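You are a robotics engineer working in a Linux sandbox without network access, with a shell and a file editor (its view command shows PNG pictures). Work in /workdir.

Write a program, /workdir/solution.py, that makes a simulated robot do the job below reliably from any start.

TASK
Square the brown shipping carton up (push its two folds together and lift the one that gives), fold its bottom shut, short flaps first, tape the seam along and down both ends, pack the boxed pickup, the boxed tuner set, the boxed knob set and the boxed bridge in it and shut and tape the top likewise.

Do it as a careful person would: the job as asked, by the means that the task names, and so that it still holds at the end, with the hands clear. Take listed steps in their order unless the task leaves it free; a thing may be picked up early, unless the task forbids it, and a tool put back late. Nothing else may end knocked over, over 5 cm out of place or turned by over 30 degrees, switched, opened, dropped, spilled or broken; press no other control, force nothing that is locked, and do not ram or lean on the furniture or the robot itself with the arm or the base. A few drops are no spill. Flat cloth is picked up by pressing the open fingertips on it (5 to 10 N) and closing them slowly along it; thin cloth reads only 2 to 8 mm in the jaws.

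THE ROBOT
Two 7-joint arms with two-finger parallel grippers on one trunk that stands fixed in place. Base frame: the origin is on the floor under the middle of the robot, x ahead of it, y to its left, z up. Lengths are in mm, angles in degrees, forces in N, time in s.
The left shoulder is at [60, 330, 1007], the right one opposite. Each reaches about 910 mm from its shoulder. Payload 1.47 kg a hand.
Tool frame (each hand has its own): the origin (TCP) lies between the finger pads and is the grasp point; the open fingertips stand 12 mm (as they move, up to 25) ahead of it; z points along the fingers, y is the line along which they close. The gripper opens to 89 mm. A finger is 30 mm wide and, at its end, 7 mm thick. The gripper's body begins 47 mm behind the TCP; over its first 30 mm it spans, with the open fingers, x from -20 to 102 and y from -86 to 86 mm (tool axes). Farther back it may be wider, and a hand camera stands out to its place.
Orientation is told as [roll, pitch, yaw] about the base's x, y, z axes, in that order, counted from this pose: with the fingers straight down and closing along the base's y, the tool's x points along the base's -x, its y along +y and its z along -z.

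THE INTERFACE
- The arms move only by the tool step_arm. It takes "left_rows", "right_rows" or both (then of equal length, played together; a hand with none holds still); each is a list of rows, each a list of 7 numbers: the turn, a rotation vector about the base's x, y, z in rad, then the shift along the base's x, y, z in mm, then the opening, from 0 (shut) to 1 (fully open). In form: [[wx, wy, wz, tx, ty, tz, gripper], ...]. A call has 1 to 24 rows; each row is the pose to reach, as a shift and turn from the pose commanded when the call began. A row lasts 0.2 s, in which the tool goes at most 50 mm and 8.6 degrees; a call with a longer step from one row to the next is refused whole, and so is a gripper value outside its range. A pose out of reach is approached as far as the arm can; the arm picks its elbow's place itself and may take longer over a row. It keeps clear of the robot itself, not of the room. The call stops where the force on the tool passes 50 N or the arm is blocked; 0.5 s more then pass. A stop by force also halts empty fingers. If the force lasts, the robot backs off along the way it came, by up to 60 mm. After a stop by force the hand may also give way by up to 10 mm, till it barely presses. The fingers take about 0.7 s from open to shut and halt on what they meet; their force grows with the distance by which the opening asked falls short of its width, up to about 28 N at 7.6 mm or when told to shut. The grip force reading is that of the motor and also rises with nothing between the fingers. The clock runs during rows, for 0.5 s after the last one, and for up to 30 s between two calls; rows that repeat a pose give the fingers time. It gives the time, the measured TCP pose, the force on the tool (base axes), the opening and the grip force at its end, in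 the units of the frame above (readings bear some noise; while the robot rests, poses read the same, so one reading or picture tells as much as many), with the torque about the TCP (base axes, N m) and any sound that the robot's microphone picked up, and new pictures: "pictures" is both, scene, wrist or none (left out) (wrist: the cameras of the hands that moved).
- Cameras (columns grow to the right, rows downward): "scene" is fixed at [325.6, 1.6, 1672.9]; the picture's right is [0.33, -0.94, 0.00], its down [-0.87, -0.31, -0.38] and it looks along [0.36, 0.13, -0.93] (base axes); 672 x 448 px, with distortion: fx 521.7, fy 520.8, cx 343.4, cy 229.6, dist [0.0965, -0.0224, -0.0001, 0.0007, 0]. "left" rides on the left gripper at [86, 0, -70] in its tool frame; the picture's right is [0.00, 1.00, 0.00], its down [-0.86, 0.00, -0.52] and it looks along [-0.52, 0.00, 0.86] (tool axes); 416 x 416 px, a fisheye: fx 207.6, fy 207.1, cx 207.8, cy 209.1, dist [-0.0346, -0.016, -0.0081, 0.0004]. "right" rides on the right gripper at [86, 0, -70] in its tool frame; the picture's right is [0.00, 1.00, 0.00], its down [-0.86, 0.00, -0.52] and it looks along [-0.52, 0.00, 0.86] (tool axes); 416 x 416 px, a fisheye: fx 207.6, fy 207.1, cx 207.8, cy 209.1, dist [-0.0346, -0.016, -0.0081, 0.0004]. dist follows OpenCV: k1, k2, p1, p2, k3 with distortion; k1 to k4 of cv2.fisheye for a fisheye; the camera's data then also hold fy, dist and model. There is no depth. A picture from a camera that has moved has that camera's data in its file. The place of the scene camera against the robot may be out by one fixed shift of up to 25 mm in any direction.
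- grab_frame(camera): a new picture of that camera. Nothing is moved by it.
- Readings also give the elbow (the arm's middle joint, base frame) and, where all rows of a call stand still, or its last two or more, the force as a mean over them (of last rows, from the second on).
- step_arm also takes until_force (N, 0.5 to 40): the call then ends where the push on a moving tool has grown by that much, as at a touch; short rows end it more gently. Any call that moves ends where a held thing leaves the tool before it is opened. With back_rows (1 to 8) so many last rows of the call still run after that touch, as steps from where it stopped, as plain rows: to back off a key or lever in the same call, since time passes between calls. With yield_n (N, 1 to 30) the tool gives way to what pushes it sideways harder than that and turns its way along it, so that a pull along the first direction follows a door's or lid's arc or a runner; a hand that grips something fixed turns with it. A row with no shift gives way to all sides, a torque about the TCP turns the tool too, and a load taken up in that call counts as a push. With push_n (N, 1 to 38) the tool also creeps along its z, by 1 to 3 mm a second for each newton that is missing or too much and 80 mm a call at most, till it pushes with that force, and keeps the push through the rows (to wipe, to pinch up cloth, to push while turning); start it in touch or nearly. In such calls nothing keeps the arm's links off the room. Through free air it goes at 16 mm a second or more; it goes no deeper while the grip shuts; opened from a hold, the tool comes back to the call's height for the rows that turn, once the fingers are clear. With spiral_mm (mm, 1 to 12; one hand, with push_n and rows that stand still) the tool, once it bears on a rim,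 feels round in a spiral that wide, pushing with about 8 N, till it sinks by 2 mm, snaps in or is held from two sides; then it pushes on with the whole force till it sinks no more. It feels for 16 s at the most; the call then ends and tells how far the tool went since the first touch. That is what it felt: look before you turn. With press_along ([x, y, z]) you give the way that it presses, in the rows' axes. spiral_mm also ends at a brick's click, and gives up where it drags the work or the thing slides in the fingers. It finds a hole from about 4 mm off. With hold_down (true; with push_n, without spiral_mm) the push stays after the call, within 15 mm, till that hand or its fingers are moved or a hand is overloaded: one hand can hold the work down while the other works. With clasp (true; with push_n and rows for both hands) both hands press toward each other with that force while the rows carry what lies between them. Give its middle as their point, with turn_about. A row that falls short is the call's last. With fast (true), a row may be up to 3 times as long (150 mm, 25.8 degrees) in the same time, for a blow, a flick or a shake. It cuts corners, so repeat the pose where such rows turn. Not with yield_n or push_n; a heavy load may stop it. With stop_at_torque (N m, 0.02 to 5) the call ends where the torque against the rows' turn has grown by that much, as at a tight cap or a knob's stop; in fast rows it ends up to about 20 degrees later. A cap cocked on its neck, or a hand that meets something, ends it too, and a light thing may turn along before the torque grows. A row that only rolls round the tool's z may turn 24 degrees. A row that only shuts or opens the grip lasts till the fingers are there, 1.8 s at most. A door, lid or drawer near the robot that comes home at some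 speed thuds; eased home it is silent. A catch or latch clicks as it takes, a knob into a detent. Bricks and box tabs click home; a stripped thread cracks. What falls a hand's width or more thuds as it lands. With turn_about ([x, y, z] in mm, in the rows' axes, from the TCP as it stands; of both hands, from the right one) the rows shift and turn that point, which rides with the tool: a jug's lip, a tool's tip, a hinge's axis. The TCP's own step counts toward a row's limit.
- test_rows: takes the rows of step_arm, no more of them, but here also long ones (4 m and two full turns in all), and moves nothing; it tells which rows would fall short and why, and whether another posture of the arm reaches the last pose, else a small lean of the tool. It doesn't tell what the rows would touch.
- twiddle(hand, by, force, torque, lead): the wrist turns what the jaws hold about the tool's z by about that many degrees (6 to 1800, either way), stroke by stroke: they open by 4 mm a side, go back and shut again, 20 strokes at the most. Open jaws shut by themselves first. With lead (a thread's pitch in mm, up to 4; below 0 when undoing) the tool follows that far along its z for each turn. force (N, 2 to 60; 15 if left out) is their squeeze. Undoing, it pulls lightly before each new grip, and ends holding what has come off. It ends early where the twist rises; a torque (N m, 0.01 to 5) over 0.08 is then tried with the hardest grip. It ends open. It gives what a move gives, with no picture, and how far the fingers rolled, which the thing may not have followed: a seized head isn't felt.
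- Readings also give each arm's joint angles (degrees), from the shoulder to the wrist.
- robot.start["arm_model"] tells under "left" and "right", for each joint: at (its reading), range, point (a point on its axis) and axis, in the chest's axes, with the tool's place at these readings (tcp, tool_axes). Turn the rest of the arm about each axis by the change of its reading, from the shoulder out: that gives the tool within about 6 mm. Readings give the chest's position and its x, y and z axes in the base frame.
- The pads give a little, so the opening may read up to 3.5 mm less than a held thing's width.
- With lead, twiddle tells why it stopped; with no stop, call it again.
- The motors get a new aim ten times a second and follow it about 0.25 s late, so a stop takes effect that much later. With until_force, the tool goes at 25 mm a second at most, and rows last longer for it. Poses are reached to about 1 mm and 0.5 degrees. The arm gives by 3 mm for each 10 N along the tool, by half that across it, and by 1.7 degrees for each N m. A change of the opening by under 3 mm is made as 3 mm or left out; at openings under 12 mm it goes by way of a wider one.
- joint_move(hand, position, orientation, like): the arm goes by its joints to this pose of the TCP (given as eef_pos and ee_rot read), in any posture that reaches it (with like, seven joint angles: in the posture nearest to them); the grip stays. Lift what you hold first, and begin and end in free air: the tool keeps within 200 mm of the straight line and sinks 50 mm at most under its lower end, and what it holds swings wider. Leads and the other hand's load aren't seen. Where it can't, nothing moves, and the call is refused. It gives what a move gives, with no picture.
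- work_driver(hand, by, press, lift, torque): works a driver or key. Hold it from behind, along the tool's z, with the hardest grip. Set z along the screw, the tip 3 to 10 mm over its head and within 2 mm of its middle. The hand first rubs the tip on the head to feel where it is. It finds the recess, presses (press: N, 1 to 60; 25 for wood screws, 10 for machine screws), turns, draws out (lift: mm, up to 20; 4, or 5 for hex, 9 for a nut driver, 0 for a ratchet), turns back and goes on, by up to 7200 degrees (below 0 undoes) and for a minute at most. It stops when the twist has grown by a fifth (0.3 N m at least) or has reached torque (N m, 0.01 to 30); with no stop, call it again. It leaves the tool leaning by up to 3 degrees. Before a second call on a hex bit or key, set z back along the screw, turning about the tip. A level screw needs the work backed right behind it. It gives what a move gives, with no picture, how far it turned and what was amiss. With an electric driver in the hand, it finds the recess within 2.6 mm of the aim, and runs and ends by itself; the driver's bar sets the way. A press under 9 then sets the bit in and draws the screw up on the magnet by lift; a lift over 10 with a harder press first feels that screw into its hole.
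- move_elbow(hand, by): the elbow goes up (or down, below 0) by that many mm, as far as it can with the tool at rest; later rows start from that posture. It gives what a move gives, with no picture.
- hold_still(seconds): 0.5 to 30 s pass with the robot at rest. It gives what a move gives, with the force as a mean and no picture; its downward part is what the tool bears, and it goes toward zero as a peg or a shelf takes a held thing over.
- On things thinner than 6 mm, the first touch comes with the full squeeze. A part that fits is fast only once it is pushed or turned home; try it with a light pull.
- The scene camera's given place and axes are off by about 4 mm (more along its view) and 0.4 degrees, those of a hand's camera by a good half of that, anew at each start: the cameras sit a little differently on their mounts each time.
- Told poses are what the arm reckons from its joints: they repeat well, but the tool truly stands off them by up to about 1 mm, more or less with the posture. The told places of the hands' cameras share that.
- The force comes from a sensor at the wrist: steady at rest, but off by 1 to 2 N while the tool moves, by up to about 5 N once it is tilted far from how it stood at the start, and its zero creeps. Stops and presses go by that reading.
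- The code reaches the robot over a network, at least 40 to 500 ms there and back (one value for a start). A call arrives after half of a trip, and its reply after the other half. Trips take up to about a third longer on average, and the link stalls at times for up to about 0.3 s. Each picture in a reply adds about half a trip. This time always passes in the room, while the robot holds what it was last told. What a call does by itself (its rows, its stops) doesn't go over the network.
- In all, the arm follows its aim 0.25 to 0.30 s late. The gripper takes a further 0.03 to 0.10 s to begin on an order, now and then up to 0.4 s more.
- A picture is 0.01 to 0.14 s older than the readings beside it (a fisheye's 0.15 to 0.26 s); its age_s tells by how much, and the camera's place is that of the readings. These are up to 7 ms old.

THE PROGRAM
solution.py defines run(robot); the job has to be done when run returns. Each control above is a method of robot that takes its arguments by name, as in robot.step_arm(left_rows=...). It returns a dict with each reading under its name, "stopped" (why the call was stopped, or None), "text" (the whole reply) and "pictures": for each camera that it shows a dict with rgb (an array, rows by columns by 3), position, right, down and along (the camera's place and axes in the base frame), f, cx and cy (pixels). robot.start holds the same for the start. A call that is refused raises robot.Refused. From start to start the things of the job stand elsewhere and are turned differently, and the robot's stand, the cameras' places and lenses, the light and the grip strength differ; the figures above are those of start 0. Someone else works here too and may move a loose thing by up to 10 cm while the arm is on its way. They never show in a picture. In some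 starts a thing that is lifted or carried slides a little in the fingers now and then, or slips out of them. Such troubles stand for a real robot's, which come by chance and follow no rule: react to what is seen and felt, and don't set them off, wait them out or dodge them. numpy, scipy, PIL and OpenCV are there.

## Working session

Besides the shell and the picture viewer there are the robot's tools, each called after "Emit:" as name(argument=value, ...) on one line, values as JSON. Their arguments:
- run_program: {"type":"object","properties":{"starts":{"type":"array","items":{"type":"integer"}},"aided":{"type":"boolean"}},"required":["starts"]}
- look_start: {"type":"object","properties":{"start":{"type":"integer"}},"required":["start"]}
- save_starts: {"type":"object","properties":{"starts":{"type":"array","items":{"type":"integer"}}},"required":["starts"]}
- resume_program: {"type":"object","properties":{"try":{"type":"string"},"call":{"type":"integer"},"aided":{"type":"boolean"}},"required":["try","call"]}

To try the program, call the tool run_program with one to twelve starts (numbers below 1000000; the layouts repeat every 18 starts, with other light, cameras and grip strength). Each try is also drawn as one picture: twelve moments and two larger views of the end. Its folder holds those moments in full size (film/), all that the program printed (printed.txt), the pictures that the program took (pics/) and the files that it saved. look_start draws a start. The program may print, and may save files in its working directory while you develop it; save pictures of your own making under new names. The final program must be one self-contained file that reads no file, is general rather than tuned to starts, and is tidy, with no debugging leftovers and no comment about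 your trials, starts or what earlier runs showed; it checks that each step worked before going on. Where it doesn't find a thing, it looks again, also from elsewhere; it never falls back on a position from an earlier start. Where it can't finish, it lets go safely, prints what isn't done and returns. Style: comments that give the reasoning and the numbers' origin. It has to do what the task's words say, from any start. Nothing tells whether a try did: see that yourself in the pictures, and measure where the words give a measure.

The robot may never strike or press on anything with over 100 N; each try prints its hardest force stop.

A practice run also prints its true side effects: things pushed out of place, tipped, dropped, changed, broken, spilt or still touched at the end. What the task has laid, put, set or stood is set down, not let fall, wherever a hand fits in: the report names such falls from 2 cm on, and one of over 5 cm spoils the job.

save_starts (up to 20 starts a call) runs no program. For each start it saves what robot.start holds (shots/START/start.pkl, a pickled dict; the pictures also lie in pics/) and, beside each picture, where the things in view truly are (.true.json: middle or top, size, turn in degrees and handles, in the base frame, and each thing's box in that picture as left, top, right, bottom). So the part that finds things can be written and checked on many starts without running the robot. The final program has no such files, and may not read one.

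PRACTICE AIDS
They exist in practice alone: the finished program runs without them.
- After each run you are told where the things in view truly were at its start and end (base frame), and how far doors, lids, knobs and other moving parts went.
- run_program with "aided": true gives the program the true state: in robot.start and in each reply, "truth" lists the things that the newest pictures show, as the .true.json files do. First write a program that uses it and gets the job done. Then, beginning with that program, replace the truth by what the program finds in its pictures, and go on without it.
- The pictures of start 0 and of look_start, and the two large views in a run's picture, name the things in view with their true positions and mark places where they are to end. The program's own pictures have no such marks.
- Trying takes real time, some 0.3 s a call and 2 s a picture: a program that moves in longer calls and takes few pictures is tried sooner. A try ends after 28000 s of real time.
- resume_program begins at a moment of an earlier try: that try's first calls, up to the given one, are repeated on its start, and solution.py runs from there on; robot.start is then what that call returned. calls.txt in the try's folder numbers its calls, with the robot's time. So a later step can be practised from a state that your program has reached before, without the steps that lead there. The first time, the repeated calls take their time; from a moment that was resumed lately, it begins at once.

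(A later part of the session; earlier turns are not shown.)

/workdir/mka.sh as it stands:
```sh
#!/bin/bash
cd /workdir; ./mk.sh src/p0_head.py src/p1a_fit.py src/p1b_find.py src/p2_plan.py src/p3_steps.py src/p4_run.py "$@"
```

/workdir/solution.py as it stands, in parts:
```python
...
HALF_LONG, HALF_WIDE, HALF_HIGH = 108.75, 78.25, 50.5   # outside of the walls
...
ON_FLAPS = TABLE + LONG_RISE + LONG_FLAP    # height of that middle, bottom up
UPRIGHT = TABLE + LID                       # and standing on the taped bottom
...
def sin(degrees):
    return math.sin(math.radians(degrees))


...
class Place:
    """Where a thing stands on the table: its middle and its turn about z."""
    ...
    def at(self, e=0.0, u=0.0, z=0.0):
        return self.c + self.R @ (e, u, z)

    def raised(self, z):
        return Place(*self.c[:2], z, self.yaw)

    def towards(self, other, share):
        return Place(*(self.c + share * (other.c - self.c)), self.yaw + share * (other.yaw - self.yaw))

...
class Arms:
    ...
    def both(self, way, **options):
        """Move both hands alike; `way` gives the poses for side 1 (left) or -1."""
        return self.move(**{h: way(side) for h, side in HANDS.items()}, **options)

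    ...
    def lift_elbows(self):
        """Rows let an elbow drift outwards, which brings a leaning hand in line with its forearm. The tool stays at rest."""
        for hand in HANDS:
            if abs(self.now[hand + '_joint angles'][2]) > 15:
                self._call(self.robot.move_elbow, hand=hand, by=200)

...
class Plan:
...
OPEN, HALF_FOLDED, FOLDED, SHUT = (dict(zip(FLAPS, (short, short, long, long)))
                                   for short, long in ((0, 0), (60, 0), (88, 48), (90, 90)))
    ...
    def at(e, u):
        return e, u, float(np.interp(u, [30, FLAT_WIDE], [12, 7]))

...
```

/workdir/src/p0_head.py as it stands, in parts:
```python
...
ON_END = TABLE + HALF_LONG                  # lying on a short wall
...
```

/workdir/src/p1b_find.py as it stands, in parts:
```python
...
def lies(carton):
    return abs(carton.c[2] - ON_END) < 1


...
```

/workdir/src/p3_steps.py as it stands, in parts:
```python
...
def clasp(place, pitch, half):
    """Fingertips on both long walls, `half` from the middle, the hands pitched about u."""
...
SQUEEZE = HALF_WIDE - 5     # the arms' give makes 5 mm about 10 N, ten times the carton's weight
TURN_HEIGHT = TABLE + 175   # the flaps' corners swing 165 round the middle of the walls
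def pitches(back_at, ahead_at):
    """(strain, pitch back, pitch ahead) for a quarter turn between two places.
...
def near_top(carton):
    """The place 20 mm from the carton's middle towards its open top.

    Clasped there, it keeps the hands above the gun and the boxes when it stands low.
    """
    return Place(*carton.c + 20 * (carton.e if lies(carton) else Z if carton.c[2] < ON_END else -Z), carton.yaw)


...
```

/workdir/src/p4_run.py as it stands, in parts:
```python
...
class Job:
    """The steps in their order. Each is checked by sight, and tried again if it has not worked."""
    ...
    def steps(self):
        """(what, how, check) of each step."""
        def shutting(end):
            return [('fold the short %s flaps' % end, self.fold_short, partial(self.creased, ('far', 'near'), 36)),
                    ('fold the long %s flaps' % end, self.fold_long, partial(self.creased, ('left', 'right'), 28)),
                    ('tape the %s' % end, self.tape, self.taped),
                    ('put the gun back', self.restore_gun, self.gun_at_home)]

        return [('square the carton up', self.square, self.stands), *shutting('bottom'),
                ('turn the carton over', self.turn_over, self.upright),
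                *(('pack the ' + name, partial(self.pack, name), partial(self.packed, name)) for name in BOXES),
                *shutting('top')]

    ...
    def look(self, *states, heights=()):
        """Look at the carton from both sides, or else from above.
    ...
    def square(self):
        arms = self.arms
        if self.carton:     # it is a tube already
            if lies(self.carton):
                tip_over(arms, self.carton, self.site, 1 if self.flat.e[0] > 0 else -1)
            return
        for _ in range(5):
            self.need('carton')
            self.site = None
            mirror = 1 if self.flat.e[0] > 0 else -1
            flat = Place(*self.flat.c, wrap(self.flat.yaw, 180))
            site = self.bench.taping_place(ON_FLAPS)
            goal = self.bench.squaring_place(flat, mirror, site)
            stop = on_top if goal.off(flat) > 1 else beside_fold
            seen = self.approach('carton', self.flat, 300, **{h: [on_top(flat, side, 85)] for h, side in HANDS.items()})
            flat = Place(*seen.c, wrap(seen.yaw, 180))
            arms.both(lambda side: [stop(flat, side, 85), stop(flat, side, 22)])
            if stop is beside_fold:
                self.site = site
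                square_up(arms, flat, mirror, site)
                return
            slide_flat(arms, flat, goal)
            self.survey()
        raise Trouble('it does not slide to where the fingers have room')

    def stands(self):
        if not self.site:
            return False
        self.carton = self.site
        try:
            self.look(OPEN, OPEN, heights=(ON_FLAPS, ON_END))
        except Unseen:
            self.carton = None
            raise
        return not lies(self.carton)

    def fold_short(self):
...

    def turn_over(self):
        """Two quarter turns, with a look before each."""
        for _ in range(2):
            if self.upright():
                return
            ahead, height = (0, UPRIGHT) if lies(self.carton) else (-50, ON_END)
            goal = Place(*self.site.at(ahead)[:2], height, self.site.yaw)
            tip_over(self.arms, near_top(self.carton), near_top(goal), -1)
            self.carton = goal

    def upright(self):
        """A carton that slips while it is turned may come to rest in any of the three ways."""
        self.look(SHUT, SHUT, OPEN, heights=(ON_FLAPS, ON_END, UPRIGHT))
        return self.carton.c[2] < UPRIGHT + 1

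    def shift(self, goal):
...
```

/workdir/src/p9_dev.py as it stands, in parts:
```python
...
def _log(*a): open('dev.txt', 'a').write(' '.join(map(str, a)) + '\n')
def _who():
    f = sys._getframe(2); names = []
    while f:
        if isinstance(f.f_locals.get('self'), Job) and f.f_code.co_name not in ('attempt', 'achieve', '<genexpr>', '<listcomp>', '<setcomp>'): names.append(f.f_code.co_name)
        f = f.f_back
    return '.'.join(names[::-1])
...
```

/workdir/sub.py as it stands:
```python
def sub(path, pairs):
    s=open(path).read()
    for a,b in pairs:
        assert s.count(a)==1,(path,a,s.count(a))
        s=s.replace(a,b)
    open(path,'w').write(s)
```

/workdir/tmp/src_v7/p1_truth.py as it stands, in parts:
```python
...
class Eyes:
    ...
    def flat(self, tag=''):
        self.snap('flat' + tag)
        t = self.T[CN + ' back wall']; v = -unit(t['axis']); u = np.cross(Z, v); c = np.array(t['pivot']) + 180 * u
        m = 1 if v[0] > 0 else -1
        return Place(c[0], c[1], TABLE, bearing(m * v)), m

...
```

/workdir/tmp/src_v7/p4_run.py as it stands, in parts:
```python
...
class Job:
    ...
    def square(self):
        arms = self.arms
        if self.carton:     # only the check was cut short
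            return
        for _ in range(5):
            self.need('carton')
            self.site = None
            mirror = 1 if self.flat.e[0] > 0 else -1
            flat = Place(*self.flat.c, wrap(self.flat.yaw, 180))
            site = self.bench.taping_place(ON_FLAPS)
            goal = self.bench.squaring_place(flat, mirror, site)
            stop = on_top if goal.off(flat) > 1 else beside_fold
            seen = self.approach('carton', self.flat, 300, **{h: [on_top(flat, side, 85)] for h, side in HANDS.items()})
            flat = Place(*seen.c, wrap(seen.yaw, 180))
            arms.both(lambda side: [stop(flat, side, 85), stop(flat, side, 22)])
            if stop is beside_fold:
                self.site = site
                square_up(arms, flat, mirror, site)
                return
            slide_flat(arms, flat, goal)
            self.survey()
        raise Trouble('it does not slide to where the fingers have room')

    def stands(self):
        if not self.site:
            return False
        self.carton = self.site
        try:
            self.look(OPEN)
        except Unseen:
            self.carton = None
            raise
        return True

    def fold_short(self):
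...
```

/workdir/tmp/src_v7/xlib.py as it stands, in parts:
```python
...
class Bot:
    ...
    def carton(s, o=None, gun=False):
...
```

```bash
cd /workdir && sed -n 1,215p src/p3_steps.py
```

```text
# ------------------------------------------------------------------ the carton

def press(arms, hand, normal, force, free, stiffness, limit=12):
    """Go on against a surface until it pushes back with about `force`.

    `free` is the force read in free air. Tells how far the hand had to go.
    """
    gone = 0.0
    for _ in range(3 + limit // 4):
        missing = force - (arms.force(hand) - free) @ normal
        if abs(missing) < 0.25 * force:
            return gone
        step = float(np.clip(missing / stiffness, -4, 4))
        gone += step
        if abs(gone) > limit:
            break
        arms.move(**{hand: shifted(arms.aim[hand], -step * normal)})
    raise Trouble('the %s hand does not feel the surface where it was seen' % hand)


def on_top(flat, side, height):
    return tips(flat.at(0, 110 * side, height), leaning(side * flat.u), 0.7)


def beside_fold(flat, side, height):
    return tips(flat.at(0, (FLAT_WIDE + 8) * side, height), leaning(side * flat.u), 0.7, -PAD)


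def slide_flat(arms, flat, goal):
    """Press on the flat carton's walls and take it along: pads grip twice as well as the table."""
    # Along the line in which they close, the fingers give and creep by about 10 mm.
    goal = Place(*(goal.c + np.clip((goal.c - flat.c) @ flat.e, -10, 10) * flat.e), goal.yaw)
    free = {h: arms.force(h) for h in HANDS}
    arms.both(lambda s: on_top(flat, s, 2 * BOARD), mm=6)
    for h in HANDS:
        press(arms, h, Z, 7, free[h], 3)
    height = {side: arms.aim[h].p[2] - tip_length(0.7) - TABLE for h, side in HANDS.items()}
    arms.both(lambda s: [on_top(flat.towards(goal, k / 4), s, height[s]) for k in range(1, 5)], mm=10, degrees=2)
    arms.both(lambda s: on_top(goal, s, 60), mm=15)


def clasp(place, pitch, half):
    """Fingertips on both long walls, `half` from the middle, the hands pitched about u."""
    def pose(side):
        # Leaning out by 35 degrees clears the flaps. Pitched back, a hand also has to lean out
        # further than its shoulder lies, or it comes in line with its forearm and the wrist locks.
        out = side * place.u
        reach = from_shoulder('left' if side > 0 else 'right', place.c)
        most = np.clip(bearing((reach @ place.e, -reach @ out)) + 2, 35, 58)
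        R = leaning(out, np.interp(pitch, [-25, 0], [most, 35]), up=cos(pitch) * Z + sin(pitch) * place.e)
        return tips(place.c + half * out, R, 0.7, edge=-PAD)
    return pose


SQUEEZE = HALF_WIDE - 5     # the arms' give makes 5 mm about 10 N, ten times the carton's weight
TURN_HEIGHT = TABLE + 175   # the flaps' corners swing 165 round the middle of the walls


def pitches(back_at, ahead_at):
    """(strain, pitch back, pitch ahead) for a quarter turn between two places.

    Pitched back too far, a hand comes in line with its forearm; pitched ahead
    too far, it is out of reach.
    """
    def cost(back):
        return sum(strain(hand, clasp(place, pitch, SQUEEZE)(side)) for hand, side in HANDS.items()
                   for place, pitch in ((back_at, back), (ahead_at, back + 90))) + 0.01 * abs(back + 25)
    return min((cost(back), back, back + 90) for back in range(-50, -4, 5))


def lying_place(flat, mirror):
    """Where squaring up leaves the carton, on a short wall."""
    return Place(*flat.at(0, 25 * mirror, HALF_LONG), flat.yaw)


def quarter_turn(arms, start, goal, first, last):
    """Clasp the carton at `start`, lift it, pitch it and set it down at `goal`."""
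    def through(steps, **speed):
        arms.both(lambda s: [clasp(*step)(s) for step in steps], **speed)

    arms.lift_elbows()
    through([(start, first, SQUEEZE)], mm=4)
    arms.clasping = True
    carried = [(start.towards(goal, k / 15).raised(TURN_HEIGHT + 30 * sin(12 * k)), first + (last - first) * k / 15,
                SQUEEZE) for k in range(16)]
    through(carried + [(goal.raised(goal.c[2] + 12), last, SQUEEZE)], mm=20)
    down = goal.raised(goal.c[2] - 3)
    through([(down, last, SQUEEZE)], mm=4)
    arms.clasping = False
    through([(down, last, HALF_WIDE + 6), (down, last, HALF_WIDE + 25)], mm=7)


def square_up(arms, flat, mirror, goal):
    """Open the flat carton to a tube and stand it at `goal`, bottom up.

    `mirror` is 1 where the short panel on top lies to the left, else -1.
    The carton is a four-bar linkage. Pushed together, both folds rise round the
    crease beneath. Its creases keep only about 0.6 of a bend, so they are bent
    on to 135 degrees before the tube is rolled on to a short wall.
    """
    u = mirror * flat.u

    def folds(opened, tilt, squeeze, sink, long_lean, short_lean, shift):
        crease = flat.c + (shift - 30) * u + 3 * Z
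        give = 3 * min(1, opened / 60) - squeeze
        long = crease + 210 * (cos(tilt) * u + sin(tilt) * Z) + give * u
        short = crease + 150 * (sin(opened - tilt) * Z - cos(opened - tilt) * u) - give * u
        long[2] = max(long[2] - sink / 3, TABLE + 2)
        short[2] = max(short[2] - sink, TABLE + 2 + 2 * PAD * sin(short_lean))
        return {mirror: tips(long, leaning(u, long_lean), 0.7, -PAD),
                -mirror: tips(short, leaning(-u, short_lean), 0.7, -PAD)}

    def through(stages, **speed):
        arms.both(lambda s: [folds(*stage)[s] for stage in stages], **speed)

    def span():
        return norm(arms.pose('left').p - arms.pose('right').p)

    def push():
        return (arms.force('left') - arms.force('right')) @ flat.u / 2

    arms.lift_elbows()
    if arms.both(lambda s: beside_fold(flat, s, 2), mm=5, until=6):
        raise Trouble('a finger came down on something beside the folds')
    # Lying flat, the linkage is near its dead point. It starts to give, slowly, at about 30 N
    # once the folds are free to rise. If it only comes up as a plank, it is laid down and
    # taken afresh: pushed harder in the air, it would snap open and hit the table.
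    arms.clasping = True
    for force in (35, 39, 41):
        squeeze = 17
        for _ in range(5):
            through([(0, 0, squeeze, 0, 0, 0, 0)], mm=5)
            if push() > force - 1.5:
                break
            squeeze += min(4, (force + 1 - push()) / 2)     # a millimetre a side adds about 2 N
        flat_span = span()
        through([(opened, opened * 5 / 12, squeeze, 0, 0, 0, 0) for opened in (3, 6, 6, 6, 6, 6, 8, 10, 12, 12, 12, 15, 18)])
        if push() < 10:                     # this far open, it still pushes back with over 20 N
            arms.clasping = False
            raise Trouble('the folds slipped out of the fingers')
        if span() < flat_span - 2.2:        # half of what 18 degrees make
            break
        through([(0, 0, give, 0, 0, 0, 0) for give in (10, -6)], mm=6)
    else:
        raise Trouble('the folds did not give')
    through([(24, 10, squeeze - 4, 0, 0, 0, 0)] * 4)
    through([(30, 12.5, 10, 3, 0, 0, 0), (36, 15, 5, 6, 0, 0, 0),
             (42, 18, 3, 7, 0, 0, 0), (60, 26, 2, 8, 4, 4, 15), (75, 33, 2, 9, 8, 8, 30), (90, 41, 2, 10, 12, 12, 50),
             (105, 50, 2, 10, 12, 12, 70), (120, 59, 2, 10, 12, 12, 90), (135, 68, 2, 10, 12, 12, 110),
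             (137, 69, 2, 10, 12, 12, 110)], mm=20, degrees=4)
    through([(135, 76, 2, 10, 12, 22, 120), (126, 82, 2, 10, 12, 28, 125), (116, 87, 2, 10, 12, 32, 130)],
            mm=20, degrees=4)
    through([(108, 89, 2, 10, 12, 32, 130), (100, 90, 2, 10, 12, 32, 130), (95, 90, 2, 10, 12, 32, 130)],
            mm=20, degrees=4)
    # The upper fingers rest in the groove of their corner. Leaning by more than
    # their angle of friction (under 45 degrees), they slide out of it and down the wall.
    through([(95, 90, 2, 10, lean, 32, 130) for lean in (28, 44, 60)], degrees=6)
    through([(95, 90, 2, 55, 60, 32, 130)], mm=4)
    # It would sag the way it came, so the hand on that side stays while the other moves up.
    free = 'right' if mirror == 1 else 'left'
    arms.move(mm=4, **{free: shifted(arms.aim[free], 15 * Z - 25 * u)})
    arms.lift_elbows()
    lying = lying_place(flat, mirror)
    first, last = pitches(*(lying, goal)[::mirror])[1:][::mirror]
    steps = [(60, 0.2, 82, 100), (40, 0.45, 81, 100), (20, 0.7, 80, 95), (0, 1, 80, 90)]
    arms.both(lambda s: [clasp(lying.raised(lying.c[2] + up), share * first, guard if s == mirror else other)(s)
                         for up, share, guard, other in steps], mm=20, degrees=5)
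    quarter_turn(arms, lying, goal, first, last)


def tip_over(arms, start, goal, way):
    """Come down to the resting carton and give it a quarter turn, ahead if `way` is 1 and else back."""
    first, last = pitches(*(start, goal)[::way])[1:][::way]
    arms.both(lambda s: [clasp(start.raised(start.c[2] + 70), 20, HALF_WIDE + 40)(s),
                         clasp(start, first, HALF_WIDE + 12)(s)], mm=25)
    quarter_turn(arms, start, goal, first, last)
    # Rising while still pitched back, a hand would come in line with its forearm.
    arms.both(clasp(goal.raised(goal.c[2] + 70), 10, HALF_WIDE + 40), mm=25)


def near_top(carton):
    """The place 20 mm from the carton's middle towards its open top.

    Clasped there, it keeps the hands above the gun and the boxes when it stands low.
    """
    return Place(*carton.c + 20 * (carton.e if lies(carton) else Z if carton.c[2] < ON_END else -Z), carton.yaw)


def slide_carton(arms, carton, goal):
    """Clasp the standing carton and slide it over the table."""
    start, end = (place.raised(carton.c[2] + 20) for place in (carton, goal))
    arms.both(lambda s: [clasp(start.raised(start.c[2] + 150), 0, HALF_WIDE + 40)(s),
                         clasp(start, 0, HALF_WIDE + 12)(s)], mm=25)
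    arms.both(clasp(start, 0, SQUEEZE), mm=4)
    arms.both(lambda s: [clasp(start.towards(end, k / 3), 0, SQUEEZE)(s) for k in (1, 2, 3)], mm=12, degrees=3)
    arms.both(lambda s: [clasp(end, 0, HALF_WIDE + off)(s) for off in (6, 25)], mm=7)


def on_flap(carton, out, hinge, rise_, angle, along):
    """A point on the outside of a flap bent in by `angle`, and the normal there."""
    normal = cos(angle) * out + sin(angle) * Z
    point = carton.c + hinge * out + rise_ * Z + along * (cos(angle) * Z - sin(angle) * out)
    return point + BOARD / 2 * normal, normal


def end_hands(carton):
    """The hand for each end of the carton: the far one goes to the nearer arm."""
    return {1: 'left', -1: 'right'} if carton.c[1] > 0 else {1: 'right', -1: 'left'}


def fold_short_flaps(arms, carton, deepest):
    """Bend in one short flap and then the other, the free hand backing the light carton.
```

```bash
cd /workdir && sed -n 1,135p src/p1b_find.py; grep -n "def best_of" -A12 src/p1a_fit.py; cat src/p9_dev.py
```

```text
# ------------------------------------------------------------------ finding things

REACHED = (180, -560), (1000, 480)      # corners of the area that the arms reach, with a margin
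MAT_DEEP, MAT_WIDE = 225.0, 325.0       # half sizes
FLAPS = {'far': X, 'near': -X, 'left': Y, 'right': -Y}      # the way out through each flap's wall
# How far the upper flaps stand bent in: at first, with the short ones creased, with all creased, and taped.
OPEN, HALF_FOLDED, FOLDED, SHUT = (dict(zip(FLAPS, (short, short, long, long)))
                                   for short, long in ((0, 0), (60, 0), (88, 48), (90, 90)))
TAPE_HALF = 24.0


def around(place, radius):
    return place.c[:2] - radius, place.c[:2] + radius


def best_of(fits, least):
    """The thing of the best (thing, score), or None if that score is under `least`."""
    thing, score = max(fits, key=lambda found: found[1], default=(None, 0))
    return thing if score > least else None


def mat_colour(view):
    """The grey mat shows a camera's colour cast: it is the coolest of the large areas before the robot."""
    colours = Plan([view], ((380, -250), (780, 200)), TABLE).colours.reshape(-1, 3)
    colours = colours[np.isfinite(colours[:, 0])]
    return np.median(colours[np.abs(colours[:, 1] - np.percentile(colours[:, 1], 20)) < 0.1], axis=0)


def find_mat(views):
    plan = Plan(views, REACHED, TABLE)
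    return best_of(plan.match_block(ramp(-plan.warm, -0.28, -0.12), 2 * MAT_DEEP, 2 * MAT_WIDE, [0]), 0.15)


def find_leaflet(views, mat):
    """The middle of the line where the white leaflet stands behind the mat."""
    plans = [Plan([view], (mat.at(100, -400)[:2], mat.at(MAT_DEEP + 120, 450)[:2]), TABLE) for view in views]
    # Glare is white too, but not from every side.
    white = np.fmin.reduce([ramp(plan.bright - plan.warm, 0.15, 0.55) for plan in plans]) - 0.5
    return best_of(plans[0].match(lambda e, u: [(white, (np.abs(u) < 200) & (np.abs(e - 12 * s) < 12), s) for s in (1, -1)],
                                  205, range(-20, 21, 2)), 0.45)


def flat_strokes():
    """The upper layer of the flat carton, its short panel towards +u: outline and slots.

    The long panel lies level, 12 mm up; the short one slopes down from it to 7.
    """
    def at(e, u):
        return e, u, float(np.interp(u, [30, FLAT_WIDE], [12, 7]))

    edges = [(at(-50, u), at(50, u)) for u in (-FLAT_WIDE, FLAT_WIDE)]
    for s in (1, -1):
        for reach, near, far in ((FLAT_DEEP, -176, 27), (FLAT_DEEP - 2, 32, 176)):
            corners = [at(s * 51, near), at(s * reach, near), at(s * reach, far), at(s * 51, far)]
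            edges += zip(corners, corners[1:])
    return np.vstack([line(*edge) for edge in edges])


def find_flat(views, area, last=None):
    """The flat carton, with u towards its short upper panel."""
    plan = Plan(views, area, TABLE + 10)
    blocks = plan.match_block(ramp(plan.warm, 0.12, 0.28), 2 * FLAT_DEEP, 2 * FLAT_WIDE, range(-90, 90, 4), 2)
    guesses = [Place(*rough.c[:2], TABLE, wrap(rough.yaw + half)) for rough, _ in blocks for half in (0, 180)]
    return best_of((fit_place(views, flat_strokes(), guess, 12, 4) for guess in guesses + [last] if guess), 0.36)


def flap_panel(name, angle, up=1):
    """A flap of the standing carton, bent in by `angle`; `up` is -1 for those underneath."""
    out = FLAPS[name]
    hinge, rise, long, half = ((SHORT_HINGE, SHORT_RISE, SHORT_FLAP, 72) if out[0]
                               else (LONG_HINGE, LONG_RISE, LONG_FLAP, 102))
    along = half * np.cross(Z, out)
    return hinge * out + up * rise * Z - along, 2 * along, long * (up * cos(angle) * Z - sin(angle) * out)


def lies(carton):
    return abs(carton.c[2] - ON_END) < 1


def carton_panels(carton, angles):
    """Walls and flaps of the carton, with the upper flaps at these angles. Lying on an end, it has those nearest."""
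    walls = faces(2 * np.array([HALF_LONG, HALF_WIDE, HALF_HIGH + 1]))[:4]
    under = [flap_panel(name, 0, -1) for name in FLAPS if carton.c[2] > UPRIGHT + 1]
    upper = [flap_panel(name, angle) for name, angle in angles.items()]
    return placed(walls + under + upper, 0, turn(Y, -90 * lies(carton)))


def find_carton(views, guesses):
    """The opened carton's place and the state of its flaps, which are about as in one of the guesses.

    Shifted along a wall, half of the edges still match. So it is not only sought
    near its last place but also, more coarsely, as far as someone may have moved it.
    """
    fits = []
    for last, state in guesses:
        panels = carton_panels(last, state)
        rough, _ = fit_place(views, borders(panels, 45), last, 110, 16, panels, step=9)
        for guess in (last, rough) if rough.off(last) > 10 else (last,):
            place, score = fit_place(views, borders(panels), guess, 16, 6, panels)
            fits.append(((place, state), score))
    return best_of(fits, 0.28)


def flap_angle(views, carton, angles, name):
    """How far a flap is bent in: where every view shows its free edges, and board within them."""
    others = placed(carton_panels(carton, {k: a for k, a in angles.items() if k != name}), carton.c, carton.R)
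    tried = np.arange(-16, 100, 2)
    panels = placed([flap_panel(name, angle) for angle in tried], carton.c, carton.R)
    edges = np.array([np.vstack([line(c + up, c + up + along, 12), line(c + 0.3 * up, c + up, 10),
                                 line(c + along + 0.3 * up, c + along + up, 10)]) for c, along, up in panels])
    face = np.array([np.vstack([line(c + k * up, c + k * up + along, 12) for k in (0.6, 0.85)]) for c, along, up in panels])
    scores = 1.0
    for view in views:
        bright, warm, _ = np.moveaxis(view.colour(face[:, :, 1]), -1, 0)
        scores *= np.where(view.sees(edges, others), view.contrast(edges, 1.5), 0.3).mean(axis=1)
        scores *= np.where(view.sees(face, others), ramp(warm, 0.1, 0.25) * ramp(bright, -1.5, -1.2), 1).mean(axis=1)
    # Edges behind the carton can line up by chance, so a surprise has to be clearly better.
    return int(tried[np.argmax(np.nan_to_num(scores) ** (1 / len(views)) + 0.06 * (np.abs(tried - angles[name]) < 15))])


def tape_shows(views, start, end, across):
    """Whether both edges of a strip of tape run all the way from `start` to `end`, within 10 mm."""
    edges = np.array([[line(start, end, 16) + (off + s * TAPE_HALF) * across for s in (1, -1)] for off in range(-10, 11)])
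    # Glare or a finger may spoil one view or one edge, but hardly all at the same place.
    contrasts = np.nan_to_num([view.contrast(edges, 1.5) for view in views])
    return contrasts[:, contrasts.mean(axis=(0, 2, 3)).argmax()].max(axis=(0, 1)).min() > 0.25


def gun_strokes():
    """The lying gun (u is the roll's side): rim of the roll, ring round its red hub, roller and handle."""
    return np.vstack([roll_strokes(16) + HUB * (1, -1, -1), circle(ROLLER * (1, -1, 0) + 27 * Z, ROLLER_RADIUS, 6),
                      *(line((HANDLE_END + 6, u, 8), (18, u, 8), 10) for u in (-HANDLE_HALF, HANDLE_HALF))])



# ---- dev only: logs against the truth
import json, sys, time as _time
CN = 'brown shipping carton'
_T = {}
def _log(*a): open('dev.txt', 'a').write(' '.join(map(str, a)) + '\n')
def _who():
    f = sys._getframe(2); names = []
    while f:
        if isinstance(f.f_locals.get('self'), Job) and f.f_code.co_name not in ('attempt', 'achieve', '<genexpr>', '<listcomp>', '<setcomp>'): names.append(f.f_code.co_name)
        f = f.f_back
    return '.'.join(names[::-1])
def _picture(self, hand):
    o = self.robot.grab_frame(camera=hand); self.arms.now = {**self.arms.now, **o}; c = o['pictures'][hand]
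    tr = o.get('truth') or []
    if isinstance(tr, dict): tr = tr.get('things', [])
    for t in tr: _T[t['name']] = t
    open('views.jsonl', 'a').write(json.dumps(dict(tag=_who(), cam=hand, position=list(map(float, c['position'])), truth=tr,
        now={k: v for k, v in self.arms.now.items() if k.startswith(('left_', 'right_', 'time'))})) + '\n')
    _T['time'] = self.arms.now['time']
    return c
Eyes.picture = _picture
def _err(a, b, period=360):
    d = (a.c - b.c) @ b.R; return '%+.1f %+.1f %+.1f' % (d[0], d[1], wrap(a.yaw - b.yaw, period))
def _angles():
    return ' '.join(f"{n[22:].replace(' flap','').replace('bottom','B').replace('top','T').replace(' wall','W').replace(' ','')}={t['now']:.0f}"
                    for n, t in sorted(_T.items()) if n.startswith(CN) and 'now' in t and abs(t['now']) >= 1.5 and 'back wall' not in n and 'right wall' not in n)
def _true(kind, r, a):
    T = _T
    if kind == 'find_flat':
        t = T[CN + ' back wall']; v = -unit(t['axis']); c = np.array(t['centre']) + 75 * np.cross(Z, v); t = Place(c[0], c[1], 740, bearing(v))
    if kind == 'find_gun':
        t = T['red tape gun']; t = Place(*(np.array(t['centre']) + turn(Z, t['yaw']) @ (-42, -17, 0))[:2], 769, t['yaw'])
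    if kind == 'find_box':
        t = T['boxed ' + a[2]]; t = Place(*t['centre'], t['yaw'])
    if kind == 'find_carton':
        q = T[CN]; rc = np.array(q['centre']); bw = np.array(T[CN + ' back wall']['centre']); c = (rc + bw) / 2
        yaw = wrap(q['yaw'], 180); yaw = wrap(yaw, 90) if abs(rc[2] - ON_END) < 12 else yaw; t = Place(c[0], c[1], rc[2], yaw)
        if abs(rc[2] - ON_END) >= 12 and CN + ' inside' in T:
            P = Place(0, 0, 0, yaw); ins = np.array(T[CN + ' inside']['top']); c = rc + 76.5 * np.sign((ins - rc) @ P.u) * P.u; t = Place(c[0], c[1], rc[2], yaw)
        return (f"seen z{r[0].c[2]:.0f} err {_err(r[0], t)}" if r else f'true {t}') + f" z{rc[2]:.0f} tilt{q['tilt']} {_angles()}"
    return f'err {_err(r, t)}' if r else f'true {t}'
_best = best_of; _scores = []
def best_of(fits, least):
    fits = list(fits); _scores[:] = sorted((round(float(s), 2) for _, s in fits), reverse=True)[:3]
    if sys._getframe(1).f_code.co_name == 'packed':
        b = max(fits, key=lambda f: f[1])[0]; t = _T.get('boxed ' + b.name)
        _log('   packed', b.name, _scores, t and (_err(b, Place(*t['centre'], t['yaw']), 180), t['centre'][2], t['tilt']))
    return _best(fits, least)
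def _wrap(kind):
    f = globals()[kind]
    def g(*a, **k):
        t0 = _time.process_time(); r = f(*a, **k)
        try: tr = _true(kind, r, a)
        except Exception as e: tr = ''
        shown = (r[0], list(r[1].values())[::2]) if kind == 'find_carton' and r else r
        _log(f"{_T.get('time', 0):.0f} {_who()} {kind[5:] if kind[:4] == 'find' else kind}", a[2] if kind == 'find_box' else a[3] if kind == 'flap_angle' else '', shown, _scores if kind[:4] == 'find' else '', tr, 't%.1f' % (_time.process_time() - t0))
        return r
    globals()[kind] = g
for _k in ('find_flat', 'find_gun', 'find_box', 'find_carton', 'flap_angle', 'tape_shows'): _wrap(_k)
_seat = Eyes.gun_seat
def _gun_seat(self, last):
    s = _seat(self, last); tr = ''
    if 'red tape gun' in _T:
        t = _T['red tape gun']; p, R = self.arms.pose('right')[:2]
        C = R.T @ (np.array(t['centre']) - p); H = R.T @ (np.array(t['handles'][0]) - p)
        d = math.degrees(math.atan2((C - H)[2], (C - H)[0])); Rg = turn(Y, -d); pg = C - Rg @ (42, C[1], 0)
        tr = f'true {pg.round(1)} {d:.1f} y{C[1]:.1f} roller err ' + (str((s.p + s.R @ ROLLER - pg - Rg @ ROLLER).round(1)) if s else '')
    _log(f"{_T['time']:.0f}   seat", s and s.p.round(1), _scores[:1], tr)
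    return s
Eyes.gun_seat = _gun_seat
_send = Arms._send
def _logged(self, rows, until):
    try:
        return _send(self, rows, until)
    finally:
        f = sys._getframe(1)
        while f.f_code.co_name in ('move', 'both', 'grip', 'through', '_restore', '<lambda>', 'press'): f = f.f_back
        o = self.now; j = lambda v, n=0: ' '.join(f'{x:.{n}f}' for x in v)
        s = f"{o['time']:.1f} {f.f_code.co_name}:{f.f_lineno}"
        for h in rows[0]: s += f" |{h[0]} {j(o[h + '_eef_pos'])} F {j(o[h + '_ft_force'], 1)} w{o[h + '_grip_width']:.0f}/{o[h + '_grip_force']:.0f} q {j(o[h + '_joint angles'])}"
        open('moves.txt', 'a').write(s + ' ' + str(o.get('heard') or '') + ' ' + (o['stopped'] or '')[:75] + '\n')
Arms._send = _logged
_print = print
def print(*a): _print('[%.0f]' % _T.get('time', 0), *a); _log('!!!', *a)
_achieve = Job.achieve
def _ach(self, what, how, check):
    _log('==', what, self.arms.now['time'])
    _achieve(self, what, how, check)
Job.achieve = _ach
```

```bash
cd /workdir && cat > tmp/e_v8b.py <<'EOF'
from sub import sub
sub('src/p4_run.py', [
("""                ('turn the carton over', self.turn_over, self.upright),
""", """                *((what, partial(self.tip, *heights), partial(self.tipped, *heights)) for what, *heights in
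                  (('lay the carton on an end', ON_FLAPS, ON_END), ('stand it on its bottom', ON_END, UPRIGHT))),
"""),
("""        if self.carton:     # it is a tube already
            if lies(self.carton):
                tip_over(arms, self.carton, self.site, 1 if self.flat.e[0] > 0 else -1)
            return
""", """        if self.carton:     # only the check was cut short
            return
"""),
("""            self.look(OPEN, OPEN, heights=(ON_FLAPS, ON_END))
        except Unseen:
            self.carton = None
            raise
        return not lies(self.carton)
""", """            self.look(OPEN)
        except Unseen:
            self.carton = None
            raise
        return True
"""),
('''    def turn_over(self):
        """Two quarter turns, with a look before each."""
        for _ in range(2):
            if self.upright():
                return
            ahead, height = (0, UPRIGHT) if lies(self.carton) else (-50, ON_END)
            goal = Place(*self.site.at(ahead)[:2], height, self.site.yaw)
            tip_over(self.arms, near_top(self.carton), near_top(goal), -1)
            self.carton = goal

    def upright(self):
        """A carton that slips while it is turned may come to rest in any of the three ways."""
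        self.look(SHUT, SHUT, OPEN, heights=(ON_FLAPS, ON_END, UPRIGHT))
        return self.carton.c[2] < UPRIGHT + 1
''', '''    def tip(self, old, new):
        """Half of turning the carton over: it takes its middle from one height to the next."""
        if not self.tipped(old, new):
            goal = Place(*self.site.at(-50 if new == ON_END else 0)[:2], new, self.site.yaw)
            tip_back(self.arms, near_top(self.carton), near_top(goal))
            self.carton = goal

    def tipped(self, old, new):
        """A carton that slips from the hands on the way may fall back to how it was."""
        self.look(SHUT, SHUT if new == ON_END else OPEN, heights=(old, new))
        return abs(self.carton.c[2] - new) < 1
'''),
])
sub('src/p3_steps.py', [
('''def tip_over(arms, start, goal, way):
    """Come down to the resting carton and give it a quarter turn, ahead if `way` is 1 and else back."""
    first, last = pitches(*(start, goal)[::way])[1:][::way]
''', '''def tip_back(arms, start, goal):
    """Come down to the resting carton and give it a quarter turn towards the robot."""
    _, last, first = pitches(goal, start)
'''),
])
EOF
./py tmp/e_v8b.py
cat > src/p9_drop.py <<'EOF'


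# ---- dev only: the hands open for a moment in the quarter turns, to practise what follows
_n = [0]; _done = set()
def quarter_turn(arms, start, goal, first, last):
    def through(steps, **speed):
        arms.both(lambda s: [clasp(*step)(s) for step in steps], **speed)
    h = int(abs(arms.robot.start['left_eef_pos'][0] * 10)); _n[0] += 1
    who = _who() or ''
    key = round(goal.c[2] / 4)
    drop = 'tip' in who and key not in _done
    if drop: _done.add(key)
    k0 = (1, 3, 5, 7, 9, 11, 13)[(h // 2 + 3 * _n[0]) % 7]
    arms.lift_elbows()
    through([(start, first, SQUEEZE)], mm=4)
    arms.clasping = True
    carried = [(start.towards(goal, k / 15).raised(TURN_HEIGHT + 30 * sin(12 * k)), first + (last - first) * k / 15, SQUEEZE) for k in range(16)]
    if drop:
        _log('#### drop', who, k0)
        through(carried[:k0 + 1], mm=20)
        through([(*carried[k0][:2], HALF_WIDE + 1)] * 3, mm=20)
        carried = carried[k0:]
    through(carried + [(goal.raised(goal.c[2] + 12), last, SQUEEZE)], mm=20)
    down = goal.raised(goal.c[2] - 3)
    through([(down, last, SQUEEZE)], mm=4)
    arms.clasping = False
    through([(down, last, HALF_WIDE + 6), (down, last, HALF_WIDE + 25)], mm=7)
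_steps = Job.steps
Job.steps = lambda self: _steps(self)[:7]
EOF
./mka.sh src/p9_dev.py src/p9_drop.py; grep -n "tip_over\|turn_over\|\.upright" solution.py; python3 -m pyflakes solution.py 2>/dev/null | head
```

```text
built
```

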